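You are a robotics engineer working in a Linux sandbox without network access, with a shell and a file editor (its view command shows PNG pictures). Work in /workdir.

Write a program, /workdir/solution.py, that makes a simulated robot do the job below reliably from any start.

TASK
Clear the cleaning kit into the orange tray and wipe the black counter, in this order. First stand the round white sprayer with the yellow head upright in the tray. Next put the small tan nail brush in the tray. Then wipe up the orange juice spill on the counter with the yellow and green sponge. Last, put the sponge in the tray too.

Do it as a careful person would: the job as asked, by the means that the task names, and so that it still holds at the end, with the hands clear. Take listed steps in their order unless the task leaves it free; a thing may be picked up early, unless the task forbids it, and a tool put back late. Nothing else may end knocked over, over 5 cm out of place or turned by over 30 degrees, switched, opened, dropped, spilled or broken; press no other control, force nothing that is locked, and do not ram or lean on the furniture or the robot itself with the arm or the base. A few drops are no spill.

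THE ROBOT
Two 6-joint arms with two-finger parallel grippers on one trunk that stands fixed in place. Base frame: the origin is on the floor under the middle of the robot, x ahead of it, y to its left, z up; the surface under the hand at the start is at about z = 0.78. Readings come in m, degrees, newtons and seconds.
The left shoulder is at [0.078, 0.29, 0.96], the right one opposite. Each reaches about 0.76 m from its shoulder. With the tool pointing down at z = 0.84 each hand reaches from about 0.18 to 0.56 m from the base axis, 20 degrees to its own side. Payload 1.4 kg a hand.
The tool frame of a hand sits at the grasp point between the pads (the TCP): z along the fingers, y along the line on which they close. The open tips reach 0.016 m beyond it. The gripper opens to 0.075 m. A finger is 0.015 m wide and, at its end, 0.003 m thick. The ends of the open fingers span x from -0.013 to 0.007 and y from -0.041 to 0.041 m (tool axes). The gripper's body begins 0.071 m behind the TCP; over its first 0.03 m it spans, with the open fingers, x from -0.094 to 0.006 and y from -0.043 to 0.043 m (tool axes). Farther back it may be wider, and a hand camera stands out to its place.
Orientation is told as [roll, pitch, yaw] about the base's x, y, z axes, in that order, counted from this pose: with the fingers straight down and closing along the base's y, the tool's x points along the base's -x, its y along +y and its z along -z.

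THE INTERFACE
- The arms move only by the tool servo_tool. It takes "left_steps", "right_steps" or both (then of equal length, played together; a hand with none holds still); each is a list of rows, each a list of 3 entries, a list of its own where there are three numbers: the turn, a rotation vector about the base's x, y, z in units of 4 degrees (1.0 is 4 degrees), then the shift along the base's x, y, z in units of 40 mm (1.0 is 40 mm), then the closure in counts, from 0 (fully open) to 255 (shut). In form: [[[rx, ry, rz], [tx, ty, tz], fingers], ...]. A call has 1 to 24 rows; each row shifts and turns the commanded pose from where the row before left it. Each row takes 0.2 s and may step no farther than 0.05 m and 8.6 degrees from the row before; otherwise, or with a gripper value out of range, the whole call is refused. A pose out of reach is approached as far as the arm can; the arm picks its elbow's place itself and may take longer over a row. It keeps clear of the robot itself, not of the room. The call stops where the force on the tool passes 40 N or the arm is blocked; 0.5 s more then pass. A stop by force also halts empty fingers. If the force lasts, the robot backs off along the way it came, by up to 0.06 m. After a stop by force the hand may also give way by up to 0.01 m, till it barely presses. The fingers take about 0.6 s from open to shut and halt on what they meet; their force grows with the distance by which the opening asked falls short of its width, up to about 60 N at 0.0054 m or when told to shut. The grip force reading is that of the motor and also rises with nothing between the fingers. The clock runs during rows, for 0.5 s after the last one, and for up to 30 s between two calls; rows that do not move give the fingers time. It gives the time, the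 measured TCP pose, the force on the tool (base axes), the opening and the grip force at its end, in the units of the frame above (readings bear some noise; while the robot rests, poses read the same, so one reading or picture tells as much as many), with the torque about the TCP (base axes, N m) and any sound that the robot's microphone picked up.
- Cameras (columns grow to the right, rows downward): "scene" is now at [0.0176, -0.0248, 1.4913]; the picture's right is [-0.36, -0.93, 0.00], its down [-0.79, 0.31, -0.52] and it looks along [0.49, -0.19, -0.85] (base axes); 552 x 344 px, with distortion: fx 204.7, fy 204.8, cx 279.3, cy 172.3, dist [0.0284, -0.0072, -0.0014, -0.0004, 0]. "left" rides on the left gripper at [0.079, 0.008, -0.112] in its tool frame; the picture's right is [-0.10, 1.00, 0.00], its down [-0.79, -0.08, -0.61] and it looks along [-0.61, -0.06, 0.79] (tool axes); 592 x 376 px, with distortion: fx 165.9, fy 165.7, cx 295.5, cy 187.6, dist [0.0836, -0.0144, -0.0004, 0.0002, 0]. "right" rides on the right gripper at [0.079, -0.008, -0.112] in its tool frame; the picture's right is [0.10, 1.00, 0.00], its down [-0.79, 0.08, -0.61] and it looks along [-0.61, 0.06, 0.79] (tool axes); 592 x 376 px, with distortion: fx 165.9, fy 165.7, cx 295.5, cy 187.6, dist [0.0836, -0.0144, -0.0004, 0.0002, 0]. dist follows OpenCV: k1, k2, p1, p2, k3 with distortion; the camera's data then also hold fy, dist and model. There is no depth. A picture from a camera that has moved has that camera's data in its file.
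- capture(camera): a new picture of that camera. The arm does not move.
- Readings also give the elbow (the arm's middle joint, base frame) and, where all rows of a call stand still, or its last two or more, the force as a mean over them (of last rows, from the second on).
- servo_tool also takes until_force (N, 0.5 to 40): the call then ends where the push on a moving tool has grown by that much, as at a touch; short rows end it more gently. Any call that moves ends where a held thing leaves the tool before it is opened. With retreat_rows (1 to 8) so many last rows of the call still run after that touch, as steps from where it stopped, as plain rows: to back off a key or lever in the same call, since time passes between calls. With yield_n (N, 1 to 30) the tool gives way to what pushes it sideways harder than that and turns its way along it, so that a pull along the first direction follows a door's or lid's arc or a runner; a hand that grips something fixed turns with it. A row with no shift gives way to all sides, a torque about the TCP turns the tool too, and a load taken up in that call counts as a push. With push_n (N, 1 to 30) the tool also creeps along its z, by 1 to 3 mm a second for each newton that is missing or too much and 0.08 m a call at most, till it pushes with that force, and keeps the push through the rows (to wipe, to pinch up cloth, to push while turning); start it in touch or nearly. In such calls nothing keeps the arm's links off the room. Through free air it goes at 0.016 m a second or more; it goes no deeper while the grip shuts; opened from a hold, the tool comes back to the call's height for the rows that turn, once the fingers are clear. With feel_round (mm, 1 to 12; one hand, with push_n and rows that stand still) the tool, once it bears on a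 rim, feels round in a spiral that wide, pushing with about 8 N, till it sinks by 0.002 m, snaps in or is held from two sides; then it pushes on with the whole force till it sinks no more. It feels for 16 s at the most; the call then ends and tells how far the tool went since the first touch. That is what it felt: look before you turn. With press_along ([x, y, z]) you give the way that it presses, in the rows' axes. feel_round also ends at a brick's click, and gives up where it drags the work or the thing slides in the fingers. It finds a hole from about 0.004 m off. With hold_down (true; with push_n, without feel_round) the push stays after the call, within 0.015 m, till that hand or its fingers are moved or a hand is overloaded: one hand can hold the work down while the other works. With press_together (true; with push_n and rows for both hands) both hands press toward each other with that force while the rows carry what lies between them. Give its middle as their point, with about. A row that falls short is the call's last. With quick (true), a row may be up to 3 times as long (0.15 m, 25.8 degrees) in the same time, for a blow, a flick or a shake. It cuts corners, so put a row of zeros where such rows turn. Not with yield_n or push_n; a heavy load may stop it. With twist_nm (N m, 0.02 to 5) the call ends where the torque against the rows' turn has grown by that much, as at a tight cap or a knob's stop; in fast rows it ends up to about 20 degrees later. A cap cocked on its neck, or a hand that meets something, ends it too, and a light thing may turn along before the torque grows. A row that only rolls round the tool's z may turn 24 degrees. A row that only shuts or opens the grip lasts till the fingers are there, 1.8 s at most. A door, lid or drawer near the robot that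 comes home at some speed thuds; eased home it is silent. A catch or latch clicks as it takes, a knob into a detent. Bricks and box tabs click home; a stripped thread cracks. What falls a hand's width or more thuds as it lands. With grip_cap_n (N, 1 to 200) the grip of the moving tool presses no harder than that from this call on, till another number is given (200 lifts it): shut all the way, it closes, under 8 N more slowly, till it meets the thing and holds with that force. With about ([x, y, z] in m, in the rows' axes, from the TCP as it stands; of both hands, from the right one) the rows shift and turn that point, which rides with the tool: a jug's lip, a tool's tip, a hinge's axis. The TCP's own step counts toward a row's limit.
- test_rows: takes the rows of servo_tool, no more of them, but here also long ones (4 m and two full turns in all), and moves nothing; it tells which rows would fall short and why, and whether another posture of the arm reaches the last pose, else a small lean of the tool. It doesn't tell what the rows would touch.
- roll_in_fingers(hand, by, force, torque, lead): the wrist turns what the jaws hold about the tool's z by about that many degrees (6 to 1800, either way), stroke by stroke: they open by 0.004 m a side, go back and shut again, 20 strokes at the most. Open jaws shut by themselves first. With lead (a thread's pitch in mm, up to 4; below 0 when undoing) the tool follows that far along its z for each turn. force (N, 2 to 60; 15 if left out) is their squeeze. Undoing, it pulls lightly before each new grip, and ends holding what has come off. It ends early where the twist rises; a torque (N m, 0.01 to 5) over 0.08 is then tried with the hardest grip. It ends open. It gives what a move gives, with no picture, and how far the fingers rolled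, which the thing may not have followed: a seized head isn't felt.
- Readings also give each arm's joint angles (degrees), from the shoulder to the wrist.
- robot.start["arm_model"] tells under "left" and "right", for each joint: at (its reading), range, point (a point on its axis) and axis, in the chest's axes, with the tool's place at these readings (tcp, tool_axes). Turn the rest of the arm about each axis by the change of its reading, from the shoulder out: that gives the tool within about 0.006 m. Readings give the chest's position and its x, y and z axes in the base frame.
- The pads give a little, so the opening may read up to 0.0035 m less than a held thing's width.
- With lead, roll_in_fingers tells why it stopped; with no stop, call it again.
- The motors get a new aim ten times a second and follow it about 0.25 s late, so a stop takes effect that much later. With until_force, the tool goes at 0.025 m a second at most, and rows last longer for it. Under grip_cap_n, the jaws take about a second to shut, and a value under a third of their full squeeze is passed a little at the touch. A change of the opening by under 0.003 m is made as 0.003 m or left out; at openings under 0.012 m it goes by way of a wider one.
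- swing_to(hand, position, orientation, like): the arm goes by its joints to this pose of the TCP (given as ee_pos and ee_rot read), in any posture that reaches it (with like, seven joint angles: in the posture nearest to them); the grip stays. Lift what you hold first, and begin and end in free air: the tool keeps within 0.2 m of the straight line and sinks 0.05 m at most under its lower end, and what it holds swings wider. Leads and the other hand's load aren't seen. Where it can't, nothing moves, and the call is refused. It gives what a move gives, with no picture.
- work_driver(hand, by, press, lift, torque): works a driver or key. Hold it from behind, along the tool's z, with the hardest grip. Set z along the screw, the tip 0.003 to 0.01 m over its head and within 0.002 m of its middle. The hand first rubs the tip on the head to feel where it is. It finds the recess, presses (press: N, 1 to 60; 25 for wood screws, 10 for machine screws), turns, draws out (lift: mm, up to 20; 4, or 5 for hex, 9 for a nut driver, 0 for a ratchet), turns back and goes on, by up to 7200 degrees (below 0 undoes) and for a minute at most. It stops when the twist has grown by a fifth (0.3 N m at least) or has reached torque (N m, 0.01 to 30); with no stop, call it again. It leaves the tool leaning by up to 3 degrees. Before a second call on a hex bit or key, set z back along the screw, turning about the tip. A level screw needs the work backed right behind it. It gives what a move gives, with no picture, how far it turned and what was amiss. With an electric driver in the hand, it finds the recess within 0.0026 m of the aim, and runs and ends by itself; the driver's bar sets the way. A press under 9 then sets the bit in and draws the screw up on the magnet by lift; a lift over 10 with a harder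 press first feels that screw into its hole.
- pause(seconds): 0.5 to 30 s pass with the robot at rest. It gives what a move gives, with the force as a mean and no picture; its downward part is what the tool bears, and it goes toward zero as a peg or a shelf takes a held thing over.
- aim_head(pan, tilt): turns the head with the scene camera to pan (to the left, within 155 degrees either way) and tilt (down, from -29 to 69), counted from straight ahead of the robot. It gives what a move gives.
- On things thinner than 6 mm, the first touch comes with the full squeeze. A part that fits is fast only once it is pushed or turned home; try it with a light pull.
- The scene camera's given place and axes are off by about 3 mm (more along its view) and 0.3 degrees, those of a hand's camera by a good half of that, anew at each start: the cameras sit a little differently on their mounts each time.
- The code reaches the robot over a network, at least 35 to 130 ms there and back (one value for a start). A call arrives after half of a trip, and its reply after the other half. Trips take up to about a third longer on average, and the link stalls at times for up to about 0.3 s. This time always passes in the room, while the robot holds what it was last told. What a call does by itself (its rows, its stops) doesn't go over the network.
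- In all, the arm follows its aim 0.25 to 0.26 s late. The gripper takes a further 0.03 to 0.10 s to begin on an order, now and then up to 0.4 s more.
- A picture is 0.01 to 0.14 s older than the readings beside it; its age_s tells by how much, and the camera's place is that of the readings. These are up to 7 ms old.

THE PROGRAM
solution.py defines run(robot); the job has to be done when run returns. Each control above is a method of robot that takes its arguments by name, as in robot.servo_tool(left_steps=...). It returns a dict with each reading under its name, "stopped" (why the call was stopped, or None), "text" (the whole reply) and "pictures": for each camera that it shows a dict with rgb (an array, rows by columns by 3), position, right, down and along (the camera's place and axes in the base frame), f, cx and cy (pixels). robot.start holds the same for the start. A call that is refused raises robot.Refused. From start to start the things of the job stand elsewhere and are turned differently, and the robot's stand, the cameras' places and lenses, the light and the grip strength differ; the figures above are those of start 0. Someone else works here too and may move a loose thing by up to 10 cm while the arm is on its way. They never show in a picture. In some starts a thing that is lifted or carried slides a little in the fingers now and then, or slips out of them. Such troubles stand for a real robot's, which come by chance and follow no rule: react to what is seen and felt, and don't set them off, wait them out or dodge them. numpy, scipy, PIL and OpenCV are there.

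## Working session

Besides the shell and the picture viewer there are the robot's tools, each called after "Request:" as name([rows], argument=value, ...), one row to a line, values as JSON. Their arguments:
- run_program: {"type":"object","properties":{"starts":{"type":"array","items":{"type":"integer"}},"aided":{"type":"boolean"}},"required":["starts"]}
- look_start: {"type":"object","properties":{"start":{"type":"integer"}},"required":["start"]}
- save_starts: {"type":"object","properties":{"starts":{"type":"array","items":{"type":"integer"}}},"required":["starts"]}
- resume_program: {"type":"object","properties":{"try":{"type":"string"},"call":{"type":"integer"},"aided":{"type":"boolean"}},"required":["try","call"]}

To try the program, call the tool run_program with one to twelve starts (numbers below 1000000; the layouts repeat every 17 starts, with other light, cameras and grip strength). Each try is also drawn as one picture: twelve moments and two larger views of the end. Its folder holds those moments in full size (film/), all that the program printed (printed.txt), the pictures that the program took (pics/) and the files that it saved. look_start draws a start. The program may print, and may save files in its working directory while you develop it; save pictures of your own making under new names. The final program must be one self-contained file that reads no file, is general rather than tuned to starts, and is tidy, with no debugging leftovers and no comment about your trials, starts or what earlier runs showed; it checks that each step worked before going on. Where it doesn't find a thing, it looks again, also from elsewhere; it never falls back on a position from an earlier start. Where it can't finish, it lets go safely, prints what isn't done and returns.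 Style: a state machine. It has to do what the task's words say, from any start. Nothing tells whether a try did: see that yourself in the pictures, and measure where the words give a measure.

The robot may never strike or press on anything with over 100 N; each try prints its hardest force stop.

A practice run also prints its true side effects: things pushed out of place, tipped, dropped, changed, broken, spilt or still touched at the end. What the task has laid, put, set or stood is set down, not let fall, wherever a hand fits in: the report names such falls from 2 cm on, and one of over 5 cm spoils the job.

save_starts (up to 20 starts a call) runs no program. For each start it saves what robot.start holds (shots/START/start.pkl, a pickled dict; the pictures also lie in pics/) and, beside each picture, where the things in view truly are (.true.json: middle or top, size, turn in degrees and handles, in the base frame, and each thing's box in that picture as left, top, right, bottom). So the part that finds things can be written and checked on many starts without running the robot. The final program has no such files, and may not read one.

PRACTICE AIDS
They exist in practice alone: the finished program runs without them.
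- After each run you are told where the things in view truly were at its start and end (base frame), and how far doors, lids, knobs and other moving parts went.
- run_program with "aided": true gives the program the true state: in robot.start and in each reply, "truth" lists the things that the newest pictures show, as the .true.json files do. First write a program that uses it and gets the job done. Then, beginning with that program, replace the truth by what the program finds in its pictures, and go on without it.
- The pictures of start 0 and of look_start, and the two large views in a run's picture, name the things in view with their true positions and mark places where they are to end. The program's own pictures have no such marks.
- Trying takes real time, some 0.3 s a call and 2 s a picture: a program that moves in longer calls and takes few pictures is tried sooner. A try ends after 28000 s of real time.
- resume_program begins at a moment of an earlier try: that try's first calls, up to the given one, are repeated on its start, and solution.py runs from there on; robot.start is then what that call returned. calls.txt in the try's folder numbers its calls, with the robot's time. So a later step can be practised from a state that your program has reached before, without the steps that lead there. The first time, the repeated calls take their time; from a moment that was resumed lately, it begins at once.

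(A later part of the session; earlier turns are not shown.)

```bash
cd /workdir; cat src/30_vision.py
```

```text
# ---------------------------------------------------------------- vision

class View:
    """A picture and its camera. For a hand camera, hand is the tool's pose in the camera's frame."""

    # Hue range, saturation range and least brightness (of 255).
    COLOURS = {"orange": (4, 20, 0.30, 1.0, 30), "tan": (24, 42, 0.28, 0.85, 32),
               "green": (85, 165, 0.24, 1.0, 14), "yellow": (43, 68, 0.40, 1.0, 20)}

    def __init__(self, picture, hand=None, opening=None):
        axes = np.array([picture["right"], picture["down"], picture["along"]], float).T
        self.pose = shift(picture["position"])
        self.pose[:3, :3] = Rotation.from_matrix(axes).as_matrix()
        self.focal = picture["f"]
        self.matrix = np.array([[picture["f"], 0, picture["cx"]],
                                [0, picture.get("fy", picture["f"]), picture["cy"]], [0, 0, 1.0]])
        self.lens = np.array(picture.get("dist", np.zeros(5)), float)
        self.image = cv2.GaussianBlur(np.asarray(picture["rgb"], np.float32), (0, 0), 0.7)
        self.hue, self.saturation, value = cv2.split(cv2.cvtColor(self.image / 255, cv2.COLOR_RGB2HSV))
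        self.value = value * 255
        hidden = np.ones(self.value.shape, bool)
        hidden[1:-1, 1:-1] = False
        if hand is not None:
            hidden |= self.silhouette(self.pose @ hand, Gripper.solids(opening))
        self.hidden = grown(hidden, 4)

    def project(self, points):
        """Pixels of base-frame points."""
        local = apply(inverse(self.pose), points)
        x, y = np.moveaxis(local[..., :2] / np.maximum(local[..., 2:], 1e-3), -1, 0)
        k1, k2, p1, p2, k3 = self.lens
        r = np.minimum(x * x + y * y, 4.5)
        gain = 1 + r * (k1 + r * (k2 + r * k3))
        flat = np.stack([x * gain + 2 * p1 * x * y + p2 * (r + 2 * x * x),
                         y * gain + 2 * p2 * x * y + p1 * (r + 2 * y * y)], -1)
        return np.clip(flat * np.diag(self.matrix)[:2] + self.matrix[:2, 2], -3000, 3000)

    def rays(self, pixels):
        """Directions of pixels in the camera's own axes."""
        if len(pixels) == 0:
            return np.zeros((0, 3))
        flat = cv2.undistortPointsIter(np.asarray(pixels, float).reshape(-1, 1, 2), self.matrix,
                                       self.lens, None, None, (3, 30, 1e-6))[:, 0]
        return unit(np.c_[flat, np.ones(len(flat))])

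    def on_level(self, pixels, height):
        """Where the pixels' rays come down to that height."""
        rays = self.rays(pixels) @ self.pose[:3, :3].T
        eye = place_of(self.pose)
        return eye + rays * ((height - eye[2]) / np.minimum(rays[:, 2], -0.02))[:, None]

    def silhouette(self, pose, solids):
        mask = np.zeros(self.value.shape, np.uint8)
        for solid in solids:
            points = apply(pose, solid)
            points = points[apply(inverse(self.pose), points)[:, 2] > 0.005]
            if len(points) > 2:
                hull = cv2.convexHull(self.project(points).astype(np.float32))
                cv2.fillConvexPoly(mask, np.round(hull * 8).astype(np.int32), 1, shift=3)
        return mask > 0

    def mask(self, colour):
        if colour == "sponge":
            return cv2.morphologyEx((self.mask("green") | self.mask("yellow")).astype(np.uint8),
                                    cv2.MORPH_CLOSE, np.ones((3, 3))) > 0
        if colour == "white":
            return (self.saturation < 0.25) & (self.value > 62)
        hue0, hue1, least, most, dark = self.COLOURS[colour]
        return ((self.hue >= hue0) & (self.hue <= hue1) & (self.saturation >= least)
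                & (self.saturation <= most) & (self.value >= dark))

    def outline(self, blob):
        """Rays along the part of a blob's edge that is in plain view, to a fraction of a pixel."""
        contours = cv2.findContours(blob.astype(np.uint8), cv2.RETR_EXTERNAL, cv2.CHAIN_APPROX_NONE)[0]
        edge = gaussian_filter1d(max(contours, key=len)[:, 0].astype(float), 1.5, axis=0, mode="wrap")
        along = unit(np.roll(edge, -1, 0) - np.roll(edge, 1, 0))
        outward = np.c_[-along[:, 1], along[:, 0]]
        samples = edge[:, None] + outward[:, None] * np.arange(-3, 3.6, 0.5)[:, None]
        colour = np.stack([map_coordinates(self.image[..., k], samples[..., ::-1].transpose(2, 0, 1),
                                           order=1, mode="nearest") for k in range(3)], -1)
        contrast = colour[:, :1] - colour[:, -1:]
        strength = (contrast ** 2).sum(-1)
        inside = np.clip(((colour - colour[:, -1:]) * contrast).sum(-1) / (strength + 1e-6), 0, 1)
        column, row = np.round(edge).astype(int).T
        keep = ~self.hidden[row, column] & (strength[:, 0] > 100)
        pixels = (edge + outward * (inside.sum(1, keepdims=True) / 2 - 3.25))[keep]
        return self.rays(pixels[::1 + len(pixels) // 250])

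    def gaps(self, pose, solids, rays):
        """By how many pixels each ray passes outside the solids, when they are at that pose."""
        to_camera = inverse(self.pose) @ pose
        gaps = []
        for solid in solids:
            seen = unit(apply(to_camera, solid))
            axis = unit(seen.sum(0))
            across = unit(np.cross(axis, Y))
            flat = seen @ np.c_[across, np.cross(axis, across)] / np.maximum(seen @ axis, 0.05)[:, None]
            hull = seen[cv2.convexHull(flat.astype(np.float32), returnPoints=False)[:, 0]]
            gaps.append((rays @ unit(np.cross(np.roll(hull, -1, 0), hull)).T).max(1))
        return np.min(gaps, 0) * self.focal


def grown(mask, radius):
    disc = cv2.getStructuringElement(cv2.MORPH_ELLIPSE, (2 * radius + 1, 2 * radius + 1))
    return cv2.dilate(mask.astype(np.uint8), disc) > 0


def blobs(mask, least=15):
    """The mask's connected patches, largest first."""
    mask = cv2.morphologyEx(mask.astype(np.uint8), cv2.MORPH_OPEN, np.ones((3, 3)))
    _, labels, stats, _ = cv2.connectedComponentsWithStats(mask)
    order = 1 + np.argsort(-stats[1:, cv2.CC_STAT_AREA])
    return [labels == k for k in order if stats[k, cv2.CC_STAT_AREA] >= least]


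def pixels_of(mask):
    return np.argwhere(mask)[:, ::-1]


def footprint(view, blob, height):
    """Middle, length, width and yaw of the smallest rectangle round a blob at that height."""
    points = view.on_level(pixels_of(blob & grown(~blob, 1)), height)[:, :2]
    middle, sides, yaw = cv2.minAreaRect(points.astype(np.float32))
    return np.array(middle), max(sides), min(sides), yaw + (90 if sides[1] > sides[0] else 0)


def refine(view, shape, pose, edges, spread, scales=(6, 2.5, 1.0)):
    """Fit a pose to outline rays (by colour); spread holds the play in x, y, z and about them.

    Returns the pose and the share of the rays that lie on its outline.
    """
    free = np.flatnonzero(spread)

    def posed(x):
        change = np.zeros(6)
        change[free] = x
        return displaced(pose, change[3:], change[:3])

    def residuals(x):
        trial = posed(x)
        return np.concatenate([view.gaps(trial, shape.parts[c], rays) for c, rays in edges.items()])

    x, gaps = robust_fit(residuals, np.asarray(spread)[free], scales)
    return posed(x), np.mean(np.abs(gaps) < 1.3)


def filled(view, shape, pose, colour):
    """How much of a thing's visible silhouette has its colour, and how much of it is visible."""
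    region = view.silhouette(pose, shape.parts[colour])
    visible = region & ~view.hidden
    return view.mask(colour)[visible].sum() / max(visible.sum(), 1), visible.sum() / max(region.sum(), 1)


def find_tray(view, last=None):
    """The tray's pose; given its last pose, it may be partly hidden."""
    patches = blobs(view.mask("orange"), 150)
    if not patches:
        return None
    rays = np.vstack([view.outline(blob) for blob in patches[:1 if last is None else 3]])
    if len(rays) < 40:
        return None
    middle, _, _, yaw = footprint(view, patches[0], COUNTER + Tray.rim)
    guesses = [upright(*middle, COUNTER, yaw + extra) for extra in (0, 90)]
    pose, share = max((refine(view, Tray, guess, {"orange": rays}, (0.05, 0.05, 0, 0, 0, 20))
                       for guess in guesses + ([] if last is None else [last])), key=lambda f: f[1])
    return pose if share > (0.6 if last is None else 0.3) else None


def find_block(view, shape, near=None, reach=0.15, height_play=0.0):
    """The pose of the brush or the sponge lying flat, if given then within reach of a point."""
    (colour, _), = shape.parts.items()
    best, best_score = None, 0.62
    for blob in blobs(view.mask(colour), 40)[:8]:
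        middle, length, _, yaw = footprint(view, blob, COUNTER + shape.size[2] - 0.006)
        rays = view.outline(blob)
        if not 0.04 < length < 0.26 or len(rays) < 20:
            continue
        if near is not None and np.linalg.norm(middle - near[:2]) > reach:
            continue
        if shape is Sponge and not is_sponge_coloured(view, blob):
            continue
        for guess in block_guesses(view, shape, blob, middle, length, yaw):
            pose, share = refine(view, shape, guess, {colour: rays}, (0.03, 0.03, height_play, 0, 0, 30))
            fill, visible = filled(view, shape, pose, colour)
            score = outline_found(view, shape, pose, colour, rays) * fill + 0.05 * share
            if visible > 0.45 and abs(pose[2, 3] - COUNTER) < 0.02 and score > best_score:
                best, best_score = pose, score
            if score > 0.92:
                break
    return best


def block_guesses(view, shape, blob, middle, length, yaw):
    """Poses to start a fit from: the blob's own, then its ends, as it may run into a neighbour."""
    for extra in (0, 90, 45, -45):
        yield upright(*middle, COUNTER, yaw + extra)
    if length > 1.2 * shape.size[0]:
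        for end, extra in itertools.product((-1, 1), (0, 90, 45, -45)):
            spare = length - (shape.size[0] if extra == 0 else 0.055)
            yield upright(*middle, COUNTER, yaw) @ upright(end * spare / 2, 0, 0, extra)


def outline_found(view, shape, pose, colour, rays):
    """The share of a thing's expected outline along which an edge was seen."""
    region = view.silhouette(pose, shape.parts[colour])
    expected = pixels_of(region & grown(~region, 1) & ~view.hidden)
    rays = rays[np.abs(view.gaps(pose, shape.parts[colour], rays)) < 1.2 + len(expected) / 400]
    if len(expected) < 10 or len(rays) < 10:
        return 0.0
    nearest = np.arccos(np.clip(view.rays(expected) @ rays.T, -1, 1).max(1)) * view.focal
    return np.mean(nearest < 2.5)


def is_sponge_coloured(view, blob):
    """Green alone may be soap, yellow alone the sprayer; the sponge's green is the darker one."""
    green, yellow = (blob & view.mask("green")).sum(), (blob & view.mask("yellow")).sum()
    return green > 0.03 * blob.sum() and (yellow > 0.02 * blob.sum()
                                          or np.median(view.saturation[blob]) < 0.6)


def sprayer_heads(view):
    """The patches that may be the sprayer's head: yellow, and in part purer than the sponge."""
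    pure = view.saturation > 0.72
    return [blob for blob in blobs(view.mask("yellow"), 15)[:5] if pure[blob].mean() > 0.2]


def find_sprayer(view, height_play=0.0, last=None):
    """The pose of the sprayer standing upright; given its last pose, turned about like that."""
    best, best_score = None, 0.6
    tilt_play = 250 * height_play
    for blob in sprayer_heads(view):
        middle, _, _, yaw = footprint(view, blob, COUNTER + 0.176)
        edges = {"yellow": view.outline(blob)}
        if len(edges["yellow"]) < 12:
            continue
        yaws = yaw + np.array([0, 180, 90, -90]) if last is None else [yaw_of(last)]
        guesses = [upright(*middle, COUNTER, guess) @ shift([-0.008, 0, 0]) for guess in yaws]
        for guess in ([] if last is None else [last]) + guesses:
            pose, _ = refine(view, Sprayer, guess, edges, (0.03, 0.03, 0, 0, 0, 40), (4, 1.5))
            pose, score = fit_sprayer(view, pose, edges, (0.02, 0.02, height_play, tilt_play, tilt_play, 20))
            if score > best_score:
                best, best_score = pose, score
            if score > 0.88:
                return best
    return best


def fit_sprayer(view, pose, edges, spread):
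    """Refine the sprayer's pose with the outline of its body as well; returns it with a score."""
    body = blobs(view.mask("white") & grown(view.silhouette(pose, Sprayer.parts["white"]), 9), 60)
    if not body:
        return pose, 0.0
    pose, _ = refine(view, Sprayer, pose, dict(edges, white=view.outline(body[0])), spread, (3, 1.0))
    on_head = np.mean(np.abs(view.gaps(pose, Sprayer.parts["yellow"], edges["yellow"])) < 1.5)
    fills = [filled(view, Sprayer, pose, colour)[0] for colour in Sprayer.parts]
    return pose, (on_head + sum(fills)) / 3 if min(fills) > 0.45 else 0.0
```

```bash
cd /workdir; cat src/40_arm.py
```

```text
# ---------------------------------------------------------------- arms

class Arm:
    """One arm. Poses are the hand's true ones: the readings corrected by calibrate()."""

    SHOULDER, UPPER, FORE, KINK, WRIST = 0.02, 0.264, 0.25224, 13.76, 0.074
    TOOL = shift([0.044, 0, 0.1663])
    # Joint ranges; the elbow's ends short of being stretched.
    LOW = np.array([-148.0, -88, 26, -88, 2, -118])
    HIGH = np.array([173.0, 118, 175, 88, 178, 118])
    WRIST_MOTOR = apply(about(Y, -90), lathe((0.036, -0.03), (0.036, 0.03), (0.036, 0.076))[::2])

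    def __init__(self, robot, side):
        self.robot, self.side = robot, side
        self.sign = 1 if side == "right" else -1
        self.base = shift(np.add(robot.start["chest position"], [0.06, -0.3 * self.sign, 0]))
        self.joint_error, self.base_error = np.zeros(6), np.zeros(3)
        self.closure = 0
        self.load = None
        self.take_readings(robot.start)
        self.mount = inverse(self.read_pose) @ View(robot.start["pictures"][side]).pose

    def take_readings(self, reply):
        self.read_pose = shift(reply[self.side + "_ee_pos"])
        rotation = Rotation.from_euler("xyz", reply[self.side + "_ee_rot"], degrees=True)
        self.read_pose[:3, :3] = rotation.as_matrix() * [-1, 1, -1]
        self.opening = reply[self.side + "_opening"]
        self.force = np.array(reply[self.side + "_wrist_force"])

    # Kinematics of the ideal arm.

    def frames(self, joints):
        """Poses of the wrist's middle and of the tool."""
        q = np.moveaxis(joints, -1, 0)
        wrist = self.base @ about(Z, self.sign * q[0]) @ shift(X * self.SHOULDER)
        for angle, length in ((q[1], self.UPPER), (q[2] - self.KINK, self.FORE),
                              (q[3] + self.KINK, self.WRIST)):
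            wrist = wrist @ about(Y, angle) @ shift(Z * length)
        hand = about(X, self.sign * (q[4] - 90)) @ about(Z, self.sign * q[5]) @ self.TOOL
        return wrist, wrist @ hand

    def solve(self, tool):
        """Joints for a tool pose; a pose out of reach gives joints out of range."""
        local = inverse(self.base) @ tool @ inverse(self.TOOL)
        azimuth = np.degrees(np.arctan2(local[..., 1, 3], local[..., 0, 3]))
        local = about(Z, -azimuth) @ local
        pitch = np.arctan2(local[..., 0, 2], local[..., 2, 2]) % (2 * np.pi)
        out = local[..., 0, 3] - self.WRIST * np.sin(pitch) - self.SHOULDER
        up = local[..., 2, 3] - self.WRIST * np.cos(pitch)
        bend = np.arccos(np.clip((out ** 2 + up ** 2 - self.UPPER ** 2 - self.FORE ** 2)
                                 / (2 * self.UPPER * self.FORE), -1, 1))
        upper = np.arctan2(out, up) - np.arctan2(self.FORE * np.sin(bend),
                                                 self.UPPER + self.FORE * np.cos(bend))
        pitch, upper, bend = np.degrees([pitch, upper, bend])
        hand = about(Y, -pitch) @ local
        swing = np.degrees(np.arctan2(-hand[..., 1, 2], hand[..., 2, 2]))
        spin = np.degrees(np.arctan2(-hand[..., 0, 1], hand[..., 0, 0]))
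        return np.stack([self.sign * azimuth, upper, bend + self.KINK, pitch - upper - bend - self.KINK,
                         90 + self.sign * swing, self.sign * spin], -1)

    # Kinematics of the real arm.

    def joints_for(self, tool):
        return self.solve(shift(-self.base_error) @ tool)

    def pose_for(self, joints):
        return shift(self.base_error) @ self.frames(joints)[1]

    def joint_range(self):
        return self.LOW + np.maximum(self.joint_error, 0), self.HIGH + np.minimum(self.joint_error, 0)

    def margin(self, tool):
        """The least room that any joint has left at a tool pose; below zero it is out of reach."""
        joints, (low, high) = self.joints_for(tool), self.joint_range()
        return np.minimum(joints - low, high - joints).min(-1)

    def nearest(self, tool, spare=3.0):
        """The joints within range that come nearest to a tool pose."""
        low, high = self.joint_range()
        return np.clip(self.joints_for(tool), low + spare, high - spare)

    def bearing(self, point):
        offset = point - place_of(self.base)
        return np.degrees(np.arctan2(offset[..., 1], offset[..., 0]))

    @property
    def pose(self):
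        return self.pose_for(self.solve(self.read_pose) + self.joint_error)

    def skin(self, tool, opening):
        """Points on the hand and the wrist."""
        wrist = shift(self.base_error) @ self.frames(self.joints_for(tool))[0]
        return np.concatenate([apply(tool, np.vstack([Gripper.fingers(opening), Gripper.body(opening)])),
                               apply(wrist, self.WRIST_MOTOR)], -2)

    # Sight.

    def look(self):
        """A view from the hand's camera, with the camera where it truly is."""
        picture = self.robot.capture(camera=self.side)["pictures"][self.side]
        view = View(picture, inverse(self.mount), self.opening)
        self.read_pose = view.pose @ inverse(self.mount)
        view.pose = self.pose @ self.mount
        return view

    def calibrate(self, sightings, tray):
        """Fit the arm's errors to sightings of the tray, each (view, pose as read, outline rays).

        Returns the share of the rays that the fit explains.
        """
        read = np.stack([sighting[1] for sighting in sightings])
        joints = self.solve(read)

        def errors(x):
            """The readings are off mainly in orientation, so the base makes up for the place."""
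            return x[:6], x[6:] + place_of(read - self.frames(joints + x[:6])[1]).mean(0)

        def residuals(x):
            self.joint_error, self.base_error = errors(x)
            gaps = []
            for tool, (view, _, rays) in zip(self.pose_for(joints + x[:6]), sightings):
                view.pose = tool @ self.mount
                gaps.append(view.gaps(tray, Tray.parts["orange"], rays[::3]))
            return np.concatenate(gaps)

        _, gaps = robust_fit(residuals, (0.6, 0.6, 0.6, 3, 3, 3, 0.008, 0.008, 0.005), (25, 10, 4, 1.5))
        return np.mean(np.abs(gaps) < 2.0)

    # Motion.

    def play(self, rows, **options):
        reply = self.robot.servo_tool(**{self.side + "_steps": rows}, **options)
        self.take_readings(reply)
        return reply["stopped"]

    def follow(self, path, **options):
        """Lead the hand along the poses, one a row; returns why it stopped early, if it did.

        The rows count from where the hand is, so they also make up for how it trailed before.
        """
        aims = [self.read_pose, *self.frames(self.joints_for(np.asarray(path)) - self.joint_error)[1]]
        fine = aims[:1]
        for aim in aims[1:]:
            fine.extend(between(fine[-1], aim, 0.045, 8.0))
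        rows = [[(rotvec / 4).tolist(), (offset / 0.04).tolist(), self.closure]
                for rotvec, offset in map(difference, fine, fine[1:])]
        for first in range(0, len(rows), 24):
            stopped = self.play(rows[first:first + 24], **options)
            if stopped:
                return stopped
        return None

    def move(self, goal, step=0.012, **options):
        return self.follow(between(self.pose, goal, step, 4.0), **options)

    def settle(self, goal, tolerance=0.002):
        """Close the gap that the soft joints leave."""
        for _ in range(3):
            rotvec, offset = difference(self.pose, goal)
            if np.linalg.norm(offset) < tolerance and np.linalg.norm(rotvec) < 1.5:
                break
            stopped = self.move(goal)
            if stopped:
                return stopped
        return None

    def set_fingers(self, opening, rows=4, **options):
        self.closure = int(np.clip(round(255 * (1 - opening / Gripper.widest)), 0, 255))
        return self.play([[[0, 0, 0], [0, 0, 0], self.closure]] * rows, **options)
```

```bash
cd /workdir; cat src/50_plans.py src/60_job.py
```

```text
# ---------------------------------------------------------------- plans
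# "things" maps each shape that stands on the counter or in the tray to its pose.

OVER_RIM = 0.08   # a lift that takes a thing clear over the tray's rim


def clearance(points, things):
    """For each set of points, its least distance from the things."""
    gaps = [shape.distance(apply(inverse(pose), points)).min(-1) for shape, pose in things.items()]
    return np.min([np.ones(points.shape[:-2]), *gaps], 0)


def without(things, *shapes):
    return {shape: pose for shape, pose in things.items() if shape not in shapes}


def raised(pose, height):
    return shift(Z * height) @ pose


def joints_above(arm, tool, height, toward):
    """The tool raised to a height and, as far as its reach demands, turned like another pose."""
    rotvec = np.outer(np.linspace(0, 1, 6), difference(tool, toward)[0])
    poses = displaced(tool, rotvec, Z * max(0.0, height - tool[2, 3]))
    return arm.nearest(poses[np.argmax(np.minimum(arm.margin(poses), 2.0))], 1.0)


def plan_route(arm, goal, things, lowest=0.0):
    """The lowest way to a tool pose that keeps the hand and its load well clear of everything."""
    start, best, best_room = arm.pose, None, -np.inf
    for height in [lowest] + [h for h in np.arange(0.86, 1.13, 0.02) if h > lowest]:
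        stations = [arm.joints_for(start), joints_above(arm, start, height, goal),
                    joints_above(arm, goal, height, start), arm.nearest(goal, 1.0)]
        joints = []
        for first, last in zip(stations, stations[1:]):
            length = np.linalg.norm(place_of(arm.pose_for(last) - arm.pose_for(first)))
            count = int(np.ceil(max(np.abs(last - first).max() / 6.5, length / 0.028) - 0.1))
            joints.extend(np.linspace(first, last, count + 1)[1:])
        path = arm.pose_for(np.array(joints + [stations[-1]]))
        tools = np.concatenate([[start], path])
        points = arm.skin(tools, arm.opening)
        if arm.load:
            points = np.concatenate([points, apply(tools @ arm.held, arm.load.skin())], -2)
        gaps = np.minimum(clearance(points, things), points[..., 2].min(-1) - COUNTER)
        room = gaps.min() - min(0.028, gaps[0] - 0.003, gaps[-1] - 0.003)
        if room >= 0:
            return path
        if room > best_room and gaps[1:].min() > min(0.01, gaps[0]):
            best, best_room = path, room
    if best is None:
        raise Setback(f"the {arm.side} hand finds no free way")
    return best


def grips_of(shape):
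    """The tool poses that take a thing, in its frame, and how awkward each is."""
    if shape is Sprayer:
        heading, skew, lean = grid((0, 180), range(-30, 31, 5), range(15, 50, 5))
        return (shift([0.003, 0, 0.182]) @ tool_turn(heading + skew, lean),
                abs(lean - 30) + 1.5 * abs(skew) + heading / 6)
    heading, lean, roll, back = grid((0, 180), range(-20, 55, 5), range(-15, 16, 3), (0, 0.01, 0.02))
    tools = tool_turn(0.0, lean, roll)
    lowest = apply(tools, Gripper.fingers(shape.size[1]))[..., 2].min(-1)
    height = shape.fingertips_at - lowest - 0.0003 * abs(roll)
    ahead = -back - 0.008 * np.sin(np.radians(lean))
    return (upright(0, 0, 0, heading) @ upright(ahead, 0, height, 0) @ tools,
            abs(lean - 20) + 4 * abs(roll) + 1200 * back)


def plan_grips(arm, shape, things):
    """The grips with which the arm can take a thing where it lies, best first."""
    grips, cost = grips_of(shape)
    tools = things[shape] @ grips
    margin = np.min([arm.margin(pose) for pose in (
        tools, tools @ shape.approach, raised(tools, 0.02))], 0)
    grips, tools, cost = grips[margin > 2], tools[margin > 2], (cost + np.maximum(10 - margin, 0))[margin > 2]
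    points = arm.skin(tools, shape.approach_opening)
    room = np.minimum(clearance(points, without(things, shape)),
                      apply(tools, Gripper.body(0))[..., 2].min(-1) - COUNTER - 0.01)
    cost = cost + 3000 * np.maximum(0.012 - room, 0)
    return [grips[k] for k in np.argsort(cost) if room[k] > 0.003]


def plan_spots(arm, shape, held, things):
    """Poses in the tray for a thing held like that, and how much room each leaves round it."""
    x, y, yaw = grid(np.arange(-0.09, 0.091, 0.01), np.arange(-0.06, 0.061, 0.01), range(0, 360, 15))
    spots = things[Tray] @ upright(x, y, Tray.floor, yaw)
    others = without(things, shape)
    room = clearance(apply(spots, shape.skin()), others)
    spots, room = spots[room > 0.002], room[room > 0.002]
    tools = spots @ inverse(held)
    reached = np.minimum(arm.margin(tools), arm.margin(raised(tools, OVER_RIM))) > 4
    spots, room, tools = spots[reached], room[reached], tools[reached]
    for height in (0, OVER_RIM / 2):
        room = np.minimum(room, clearance(arm.skin(raised(tools, height), shape.release_opening), others))
    return spots[room > 0.002], room[room > 0.002]


def plan_spot(arm, shape, held, things):
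    """Where in the tray to set a held thing down; None if there is no room for it."""
    spots, room = plan_spots(arm, shape, held, things)
    if len(spots) == 0:
        return None
    tools = spots @ inverse(held)
    twist = np.abs(arm.joints_for(tools)[:, 5])
    from_left_arm = np.linalg.norm(place_of(spots)[:, :2] - [0.06, 0.3], axis=1)
    if shape is Sprayer:
        score = np.minimum(room, 0.013) + 0.2 * from_left_arm - 0.0001 * twist
    elif shape is Brush:
        score = np.minimum(room, 0.010) + 0.5 * np.minimum(room_for_sponge(arm, spots, things), 0.015)
    else:
        score = room - 0.00002 * twist
    return spots[np.argmax(score)]


def room_for_sponge(arm, brush_spots, things):
    """For each spot of the brush, the most room that the sponge would still find."""
    grip = shift([0, 0, 0.027]) @ tool_turn(0.0, 20.0)
    spots, room = plan_spots(arm, Sponge, inverse(grip), without(things, Brush))
    best = np.zeros(len(brush_spots))
    points = np.vstack([Sponge.skin()[1::2], apply(grip, Gripper.fingers(Sponge.release_opening)[:36])])
    roomy = np.flatnonzero(room > 0.008)
    for k in roomy[::1 + len(roomy) // 80]:
        gaps = Brush.distance(apply(inverse(brush_spots) @ spots[k], points)).min(-1)
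        best = np.maximum(best, np.minimum(gaps, room[k]))
    return best


def plan_tray_views(arm, things):
    """Tool poses from which the hand's camera sees the whole tray from different sides."""
    middle, views = place_of(things[Tray]), []
    for aside in (45, 0, -45):
        heading = arm.bearing(middle) + aside * arm.sign
        height, lean = grid((0.99, 1.02, 1.05), (10, 15, 20, 25, 30, 35, 40))
        back = np.multiply.outer((height - 0.84) * np.tan(np.radians(lean)) + 0.01, X)
        tools = upright(*middle[:2], height, heading) @ shift(-back) @ tool_turn(0.0, lean)
        usable = (arm.margin(tools) > 6) & (clearance(arm.skin(tools, Gripper.widest), things) > 0.04)
        views.extend(tools[usable][:1])
    return views


# ---------------------------------------------------------------- the job

def standing(pose, height=COUNTER):
    return upright(pose[0, 3], pose[1, 3], height, yaw_of(pose))


def aligned(pose, like):
    """A block looks the same turned by half a turn: take the turn that is nearer to a known pose."""
    return pose if pose[:3, 0] @ like[:3, 0] >= 0 else pose @ about(Z, 180.0)


def in_tray(pose, tray):
    return bool(np.all(np.abs(place_of(inverse(tray) @ pose)[:2]) < Tray.half_floor))


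class Job:
    def __init__(self, robot):
        self.robot = robot
        self.left, self.right = Arm(robot, "left"), Arm(robot, "right")
        self.things = {}
        self.calibrated = set()

    # Looking.

    def scene(self):
        return View(self.robot.capture(camera="scene")["pictures"]["scene"])

    def note(self, shape, pose):
        inside = shape is not Tray and in_tray(pose, self.things[Tray])
        self.things[shape] = standing(pose, COUNTER + Tray.floor * inside)

    def take_stock(self, view):
        self.things = {}
        tray = find_tray(view)
        if tray is None:
            return
        self.note(Tray, tray)
        for shape, pose in ((Sprayer, find_sprayer(view)), (Brush, find_block(view, Brush)),
                            (Sponge, find_block(view, Sponge))):
            if pose is not None:
                self.note(shape, pose)

    def look_closely(self, arm, shape):
        """A thing's pose as the hand's camera sees it, height included."""
        view, last = arm.look(), self.things[shape]
        if shape is Sprayer:
            pose = find_sprayer(view, 0.008, last)
        else:
            pose = find_block(view, shape, place_of(last), height_play=0.008)
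        if pose is None:
            raise Setback(f"the {shape.name} is not where it was")
        pose = pose if shape is Sprayer else aligned(pose, last)
        self.note(shape, pose)
        return pose

    # Moving.

    def travel(self, arm, goal, lowest=0.0):
        stopped = arm.follow(plan_route(arm, goal, without(self.things, arm.load), lowest))
        if stopped:
            raise Setback(stopped)

    def park(self, arm, lowest=0.0):
        goal = shift([0.25, -0.46 * arm.sign, 1.03]) @ tool_turn(-40.0 * arm.sign, 12.0)
        if np.linalg.norm(place_of(goal - arm.pose)) > 0.04:
            self.travel(arm, goal, lowest)

    def calibrate(self, arm):
        sightings = []
        for tool in plan_tray_views(arm, self.things):
            self.travel(arm, tool)
            view = arm.look()
            patches = blobs(view.mask("orange"), 500)
            if patches:
                sightings.append((view, arm.read_pose, view.outline(patches[0])))
        share = arm.calibrate(sightings, self.things[Tray])
        print("calibrated", arm.side, share, arm.joint_error, arm.base_error)
        self.calibrated.add(arm)

    def pick(self, arm, shape):
        arm.set_fingers(shape.approach_opening, 1)
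        for _ in range(4):
            grips = plan_grips(arm, shape, self.things)
            if not grips:
                raise Setback(f"the {shape.name} is out of reach")
            grip, expected = grips[0], self.things[shape]
            self.travel(arm, expected @ grip @ shape.approach)
            seen = self.look_closely(arm, shape)
            rotvec, offset = difference(expected, seen)
            print("seen", shape.name, rotvec, offset)
            if np.linalg.norm(offset) < 0.025 and np.linalg.norm(rotvec) < 15:
                break
        near = shift(0.55 * place_of(shape.approach))
        arm.move(seen @ grip @ near)
        arm.settle(seen @ grip @ near)
        again = self.look_closely(arm, shape)
        print("again", difference(seen, again))
        seen = again
        arm.move(seen @ grip, 0.007)
        print("at grip", difference(seen @ grip, arm.pose))
        arm.settle(seen @ grip, 0.003)
        print("at grip", difference(seen @ grip, arm.pose))
        arm.look()
        arm.set_fingers(shape.grip_opening, 5)
        print("opening", arm.opening)
        arm.look()
        held = inverse(standing(seen, seen[2, 3])) @ arm.pose
        held = shift([0, -held[1, 3], 0]) @ held
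        held = about(Z, -wrap(yaw_of(held), 180)) @ held
        arm.load, arm.held = shape, inverse(held)
        arm.move(raised(arm.pose, 0.03), 0.008)
        arm.look()

    def put_in_tray(self, arm):
        shape = arm.load
        spot = plan_spot(arm, shape, arm.held, self.things)
        tool = spot @ inverse(arm.held)
        print("spot", shape.name, place_of(spot), yaw_of(spot))
        self.travel(arm, raised(tool, OVER_RIM))
        arm.look()
        arm.move(raised(tool, 0.02))
        arm.settle(raised(tool, 0.02))
        arm.move(raised(tool, -0.003), 0.005)
        print("down", difference(tool, arm.pose), arm.force)
        arm.look()
        arm.set_fingers(shape.release_opening, 4)
        arm.load = None
        self.things[shape] = spot
        arm.look()
        arm.move(arm.pose @ shape.approach)
        arm.look()
```

```bash
cd /workdir; cat dev/build.py dev/wrap.py dev/lg.py dev/x1.py dev/x2.py dev/t14.py dev/t19.py; ls runs; cat shots/7/pics/*scene.true.json | head -120
```

```text
import glob, sys
src=''.join(open(f).read() for f in sorted(glob.glob('/workdir/src/[0-9]*.py')))
open('/workdir/dev/core.py','w').write(src)
mode=sys.argv[1] if len(sys.argv)>1 else 'dev'
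if mode=='final': open('/workdir/solution.py','w').write(src)
elif mode!='core': open('/workdir/solution.py','w').write(src+open('/workdir/dev/wrap.py').read()+(open(sys.argv[2]).read() if len(sys.argv)>2 else ''))


# ================================================================ DEV WRAPPER
import pickle, traceback, time
np.set_printoptions(precision=4, suppress=True, linewidth=200)


class Logged:
    def __init__(self, robot):
        self._robot, self.start, self.Refused = robot, robot.start, robot.Refused
        self.log = [("start", {}, robot.start)]

    def __getattr__(self, name):
        def call(**kw):
            reply = getattr(self._robot, name)(**kw)
            self.log.append((name, kw, reply))
            n = len(self.log) - 1
            if name == "capture":
                print(f"  #{n} capture {kw['camera']}")
            else:
                side = "left" if "left_steps" in kw else "right" if "right_steps" in kw else kw.get("hand", "left")
                extra = [l for l in reply["text"].split("\n") if not any(l.startswith(k) for k in ("time_s", "left_", "right_", "chest", "head")) and "joints allow" not in l]
                opts = {k: v for k, v in kw.items() if not k.endswith("steps")}
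                print(f"  #{n} t{reply.get('time_s')} {name[:5]} {side[0]} x{len(kw.get(side + '_steps', []))} {opts or ''}", *(reply.get(side + k) for k in ("_ee_pos", "_ee_rot", "_wrist_force", "_opening", "_grip_force")), reply.get("stopped") or "", extra or "")
            return reply
        return call


def _wrapped(inner):
    def run(robot):
        logged = Logged(robot)
        try:
            inner(logged)
        except Exception:
            print(traceback.format_exc())
        finally:
            print("cpu", time.process_time())
            pickle.dump(logged.log, open("log.pkl", "wb"))
    return run


if "run" in globals():
    run = _wrapped(run)


_look = Arm.look


def _logged_look(self):
    view = _look(self)
    log = getattr(self.robot, "log", None)
    if log is not None:
        log[-1][1].update(cam=view.pose.copy(), hand=self.pose, opening=self.opening, errors=(self.joint_error, self.base_error), load=self.load and self.load.__name__, held=getattr(self, "held", None))
    return view


Arm.look = _logged_look
import sys,glob,time; sys.path.insert(0,'/workdir/dev')
from core import *
import pickle
np.set_printoptions(precision=4,suppress=True,linewidth=190)
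def load(n):
    d=glob.glob('/workdir/runs/%03d_*'%int(n))[0]; return pickle.load(open(d+'/log.pkl','rb'))
def view(log,i):
    name,kw,r=log[i]; c=kw['camera']; pic=r['pictures'][c]
    if c=='scene': return View(pic)
    V=View(pic,inverse(kw['cam'])@kw['hand'],kw['opening']); V.pose=kw['cam']; V.hand=kw['hand']; return V
def pic(log,i,scale=1.,gamma=.7,crop=None):
    name,kw,r=log[i]; im=r['pictures'][kw['camera']]['rgb'][:,:,::-1]
    im=(255*np.clip(im/210.,0,1)**gamma).astype(np.uint8)
    im=cv2.resize(im,None,fx=scale,fy=scale,interpolation=cv2.INTER_CUBIC)
    return im
def draw(im,V,shape,pose,scale=1.,col=(0,255,0)):
    if pose is None: return im
    for solids in shape.parts.values():
        for s in solids:
            h=cv2.convexHull(((V.project(apply(pose,s))+.5)*scale-.5).astype(np.float32))
            cv2.polylines(im,[np.round(h*8).astype(np.int32)],True,col,1,cv2.LINE_AA,3)
    return im
def sheet(ims,cols=2,labels=None,name='a'):
    H=max(i.shape[0] for i in ims); W=max(i.shape[1] for i in ims); out=np.zeros((H*-(-len(ims)//cols),W*cols,3),np.uint8)
    for k,im in enumerate(ims):
        y,x=k//cols*H,k%cols*W; out[y:y+im.shape[0],x:x+im.shape[1]]=im
        if labels is not None: cv2.putText(out,str(labels[k]),(x+4,y+16),0,.55,(0,255,255),2)
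    cv2.imwrite(f'/workdir/viz/{name}.png',out)
def top(log,i,c=(.42,.22),half=.14,px=.0008,gain=150.,gamma=.7,V=None):
    V=V or view(log,i); name,kw,r=log[i]; im=r['pictures'][kw['camera']]['rgb'][:,:,::-1]
    a=np.arange(half,-half,-px); Yy,Xx=np.meshgrid(a+c[1],a+c[0]); P=np.stack([Xx,Yy,Xx*0+COUNTER],-1)
    u=V.project(P.reshape(-1,3)).reshape(*Xx.shape,2).astype(np.float32)
    o=cv2.remap(im,u[...,0],u[...,1],cv2.INTER_CUBIC); o=(255*np.clip(o/gain,0,1)**gamma).astype(np.uint8)
    for x in np.arange(-1,1,.05):
        for y in np.arange(-1,1,.05):
            cv2.circle(o,(int(round((c[1]+half-y)/px)),int(round((c[0]+half-x)/px))),1,(0,255,0) if round(x*20)%2 or round(y*20)%2 else (0,0,255),-1)
    return o
if __name__=='__main__':
    log=load(sys.argv[1]); ids=[int(a) for a in sys.argv[2:]]
    sheet([pic(log,i) for i in ids],2 if len(ids)<7 else 3,ids)

@_wrapped
def run(robot):
    J=Job(robot)
    J.park(J.right,1.04); J.park(J.left)
    robot.aim_head(pan=0,tilt=55)
    J.take_stock(J.scene()); print({k.name:(place_of(v),yaw_of(v)) for k,v in J.things.items()})
    J.calibrate(J.right); J.pick(J.right,Sprayer); J.put_in_tray(J.right); J.park(J.right); J.scene()
    J.calibrate(J.left); J.pick(J.left,Brush); J.put_in_tray(J.left); J.park(J.left); V=J.scene()
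    for b in blobs(V.mask('tan'),60):
        P=V.on_level(pixels_of(b),COUNTER); print(b.sum(),P.mean(0),P.min(0),P.max(0))
    J.pick(J.left,Sponge); J.scene()
    print(repr(J.left.joint_error),repr(J.left.base_error),repr(J.left.held),{k.__name__:repr(v) for k,v in J.things.items()})
from numpy import array
def setup(robot):
    robot.start['pictures']={'left':robot.capture(camera='left')['pictures']['left'],'right':robot.capture(camera='right')['pictures']['right']}
    J=Job(robot); A=J.left
    A.joint_error,A.base_error=array([-0.3234,0.16,-0.136,-6.4962,-1.05,-2.6057]),array([-0.0272,0.0104,-0.0022])
    A.held=array([[0.9393,-0.,-0.3431,0.0084],[-0.0004,-1.,-0.001,0.],[-0.3431,0.0011,-0.9393,0.0296],[0,0,0,1.]]); A.load=Sponge; A.closure=139
    J.things={Tray:upright(.3745,-.0314,.78,90),Sprayer:upright(.4045,-.0914,.784,30),Brush:upright(.4145,.0186,.784,105)}
    return J,A,inverse(A.held)
@_wrapped
def run(robot):
    J,A,G=setup(robot)
    T=lambda x,y,z:upright(x,y,.78+z,-90)@G
    def chain(pts,step=.015):
        out=[A.pose]
        for p in pts: out+=list(between(out[-1],T(*p),step))
        A.follow(out[1:]); print(place_of(A.pose@A.held))
    def check():
        chain([(*place_of(A.pose@A.held)[:2],.04),(.53,.23,.04)],.025); A.look(); J.scene()
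    J.travel(A,T(.46,.205,.03)); A.move(T(.46,.205,.015))
    chain([(.46,.205,-.008),(.32,.205,-.008),(.32,.205,.02)]); check()
    for t in(5,10,30):
        robot.pause(seconds=t); A.look(); J.scene()
    J.travel(A,T(.46,.255,.03)); A.move(T(.46,.255,.015))
    chain([(.46,.255,-.008),(.32,.255,-.008),(.49,.255,-.008),(.49,.255,.02)]); check()
    J.travel(A,T(.46,.21,.03)); A.move(T(.46,.21,.015))
    chain([(.46,.21,-.008),(.32,.21,-.008),(.49,.21,-.008),(.49,.26,-.008),(.32,.26,-.008),(.49,.26,-.008),(.49,.26,.02)]); check()
    robot.pause(seconds=10); A.look(); J.scene()
import sys,time; sys.path.insert(0,'dev')
from core import *
import pickle
from cam import truth
from per import sponge_yaw
np.set_printoptions(precision=1,suppress=True,linewidth=170)
def err(p,c,yaw,per):
    return 'None'.ljust(22) if p is None else ('%5.1f %5.1f %6.1f'%(*(place_of(p)[:2]-c[:2])*1000,wrap(yaw_of(p)-yaw,per))).ljust(22)
for s in range(34):
    d=pickle.load(open(f'shots/{s}/start.pkl','rb')); th=truth(s%17); t=time.process_time(); V=View(d["pictures"]["scene"])
    print('%2d'%s,err(find_tray(V),th['orange tray']['centre'],th['orange tray']['yaw'],180),err(find_sprayer(V),th['water sprayer']['centre'],90,360),
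      err(find_block(V,Brush),th['nail brush']['centre'],th['nail brush']['yaw'],180),err(find_block(V,Sponge),th['sponge']['centre'],sponge_yaw(th['sponge']),180),'%.1fs'%(time.process_time()-t))
import sys,time; sys.path.insert(0,'dev')
from core import *
import pickle
from cam import truth
from per import sponge_yaw
np.set_printoptions(precision=1,suppress=True,linewidth=190)
def things_of(s):
    th=truth(s)
    return {Tray:upright(*th['orange tray']['centre'][:2],COUNTER,th['orange tray']['yaw']),Brush:upright(*th['nail brush']['centre'][:2],COUNTER,th['nail brush']['yaw']),Sponge:upright(*th['sponge']['centre'][:2],COUNTER,sponge_yaw(th['sponge'])),Sprayer:upright(*th['water sprayer']['centre'][:2],COUNTER,90)}
def desc(g):
    z=g[:3,2]; y=g[:3,1]; return 'l%3.0f r%3.0f x%3.0f z%3.0f'%(np.degrees(np.arcsin(-g[2,0]))*1,np.degrees(np.arcsin(y[2])),g[0,3]*1e3,g[2,3]*1e3)
if __name__=='__main__':
  for s in range(17):
    class R: start=pickle.load(open(f'shots/{s}/start.pkl','rb'))
    L,Rr=Arm(R,'left'),Arm(R,'right'); T=things_of(s); out=[]; t=time.process_time()
    T0=dict(T); out.append('%d %d'%(len(plan_tray_views(L,T)),len(plan_tray_views(Rr,T))))
    for sh,A in((Sprayer,Rr),(Brush,L),(Sponge,L)):
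        G=plan_grips(A,sh,T)
        if not G: out.append('NOGRIP'); continue
        g=G[0]; o=desc(g); sk=wrap(yaw_of(g),180); o+=' sk%3.0f'%sk; G=[about(Z,-sk)@g]; sp=plan_spot(A,sh,inverse(G[0]),T)
        if sp is None: out.append(o+' NOSPOT'); continue
        rel=inverse(T[Tray])@sp; tool=sp@G[0]; oth=without(T,sh)
        out.append(o+' -> %3.0f %3.0f %4.0f r%2.0f'%(rel[0,3]*1e3,rel[1,3]*1e3,yaw_of(tool@about(Z,180.)),1e3*min(clearance(A.skin(tool,sh.release_opening),oth),clearance(apply(sp,sh.skin()),oth)))); T[sh]=sp
    print('%2d'%s,' | '.join(out),'%.1fs'%(time.process_time()-t))
002_start8
003_start9
005_start7
006_start7
007_start7
008_start7
{"time_s": 0.0, "things": [{"name": "water sprayer", "centre": [0.36, -0.27, 0.851], "size": [0.088, 0.086, 0.143], "yaw": -90.0, "tilt": 0, "foot_top_z": [0.78, 0.923], "box": [359, 190, 395, 225]}, {"name": "tray", "top": [0.37, -0.03, 0.784], "size": [0.224, 0.161], "yaw": -90.0}, {"name": "nail brush", "centre": [0.277, 0.25, 0.797], "size": [0.095, 0.036, 0.034], "yaw": 168.0, "tilt": 0, "foot_top_z": [0.78, 0.814], "box": [187, 214, 211, 247]}, {"name": "sponge", "centre": [0.548, 0.256, 0.796], "corners": [[0.598, 0.275, 0.783], [0.511, 0.295, 0.783], [0.498, 0.236, 0.797], [0.585, 0.217, 0.809]], "top_z": 0.812}, {"name": "red trigger", "centre": [0.36, -0.231, 0.924], "handles": [[0.36, -0.227, 0.912]], "moves": "turns", "axis": [-1.0, 0.0, 0.0], "pivot": [0.36, -0.239, 0.953], "now": -0.0, "shut_open": [0.0, 20.0], "box": [365, 187, 380, 196]}, {"name": "yellow spray head", "centre": [0.36, -0.254, 0.88], "size": [0.083, 0.032, 0.181], "yaw": -90.0, "tilt": 0, "foot_top_z": [0.789, 0.97], "box": [369, 180, 402, 210]}, {"name": "orange tray", "centre": [0.37, -0.03, 0.809], "size": [0.276, 0.213, 0.058], "yaw":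 -90.0, "tilt": 0, "foot_top_z": [0.78, 0.838], "box": [247, 170, 344, 237]}, {"name": "checked cloth", "centre": [0.578, -0.184, 0.792], "corners": [[0.64, -0.256, 0.79], [0.638, -0.108, 0.796], [0.501, -0.095, 0.781], [0.506, -0.281, 0.781]], "top_z": 0.821, "own_corners": [[0.625, -0.123, 0.781], [0.501, -0.095, 0.781], [0.506, -0.281, 0.781], [0.618, -0.243, 0.781]], "lies_open": 0.52, "box": [315, 143, 367, 176]}, {"name": "empty soap carton", "centre": [0.556, 0.384, 0.797], "size": [0.124, 0.062, 0.034], "yaw": -104.0, "tilt": 0, "foot_top_z": [0.78, 0.814], "box": [158, 144, 183, 165]}, {"name": "red-striped cloth", "centre": [0.615, 0.015, 0.781], "corners": [[0.725, -0.07, 0.781], [0.712, 0.12, 0.782], [0.504, 0.104, 0.782], [0.515, -0.089, 0.782]], "top_z": 0.786, "own_corners": [[0.504, 0.104, 0.782], [0.515, -0.089, 0.782], [0.725, -0.07, 0.781], [0.712, 0.12, 0.782]], "lies_open": 0.97, "box": [257, 127, 310, 172]}]}
```

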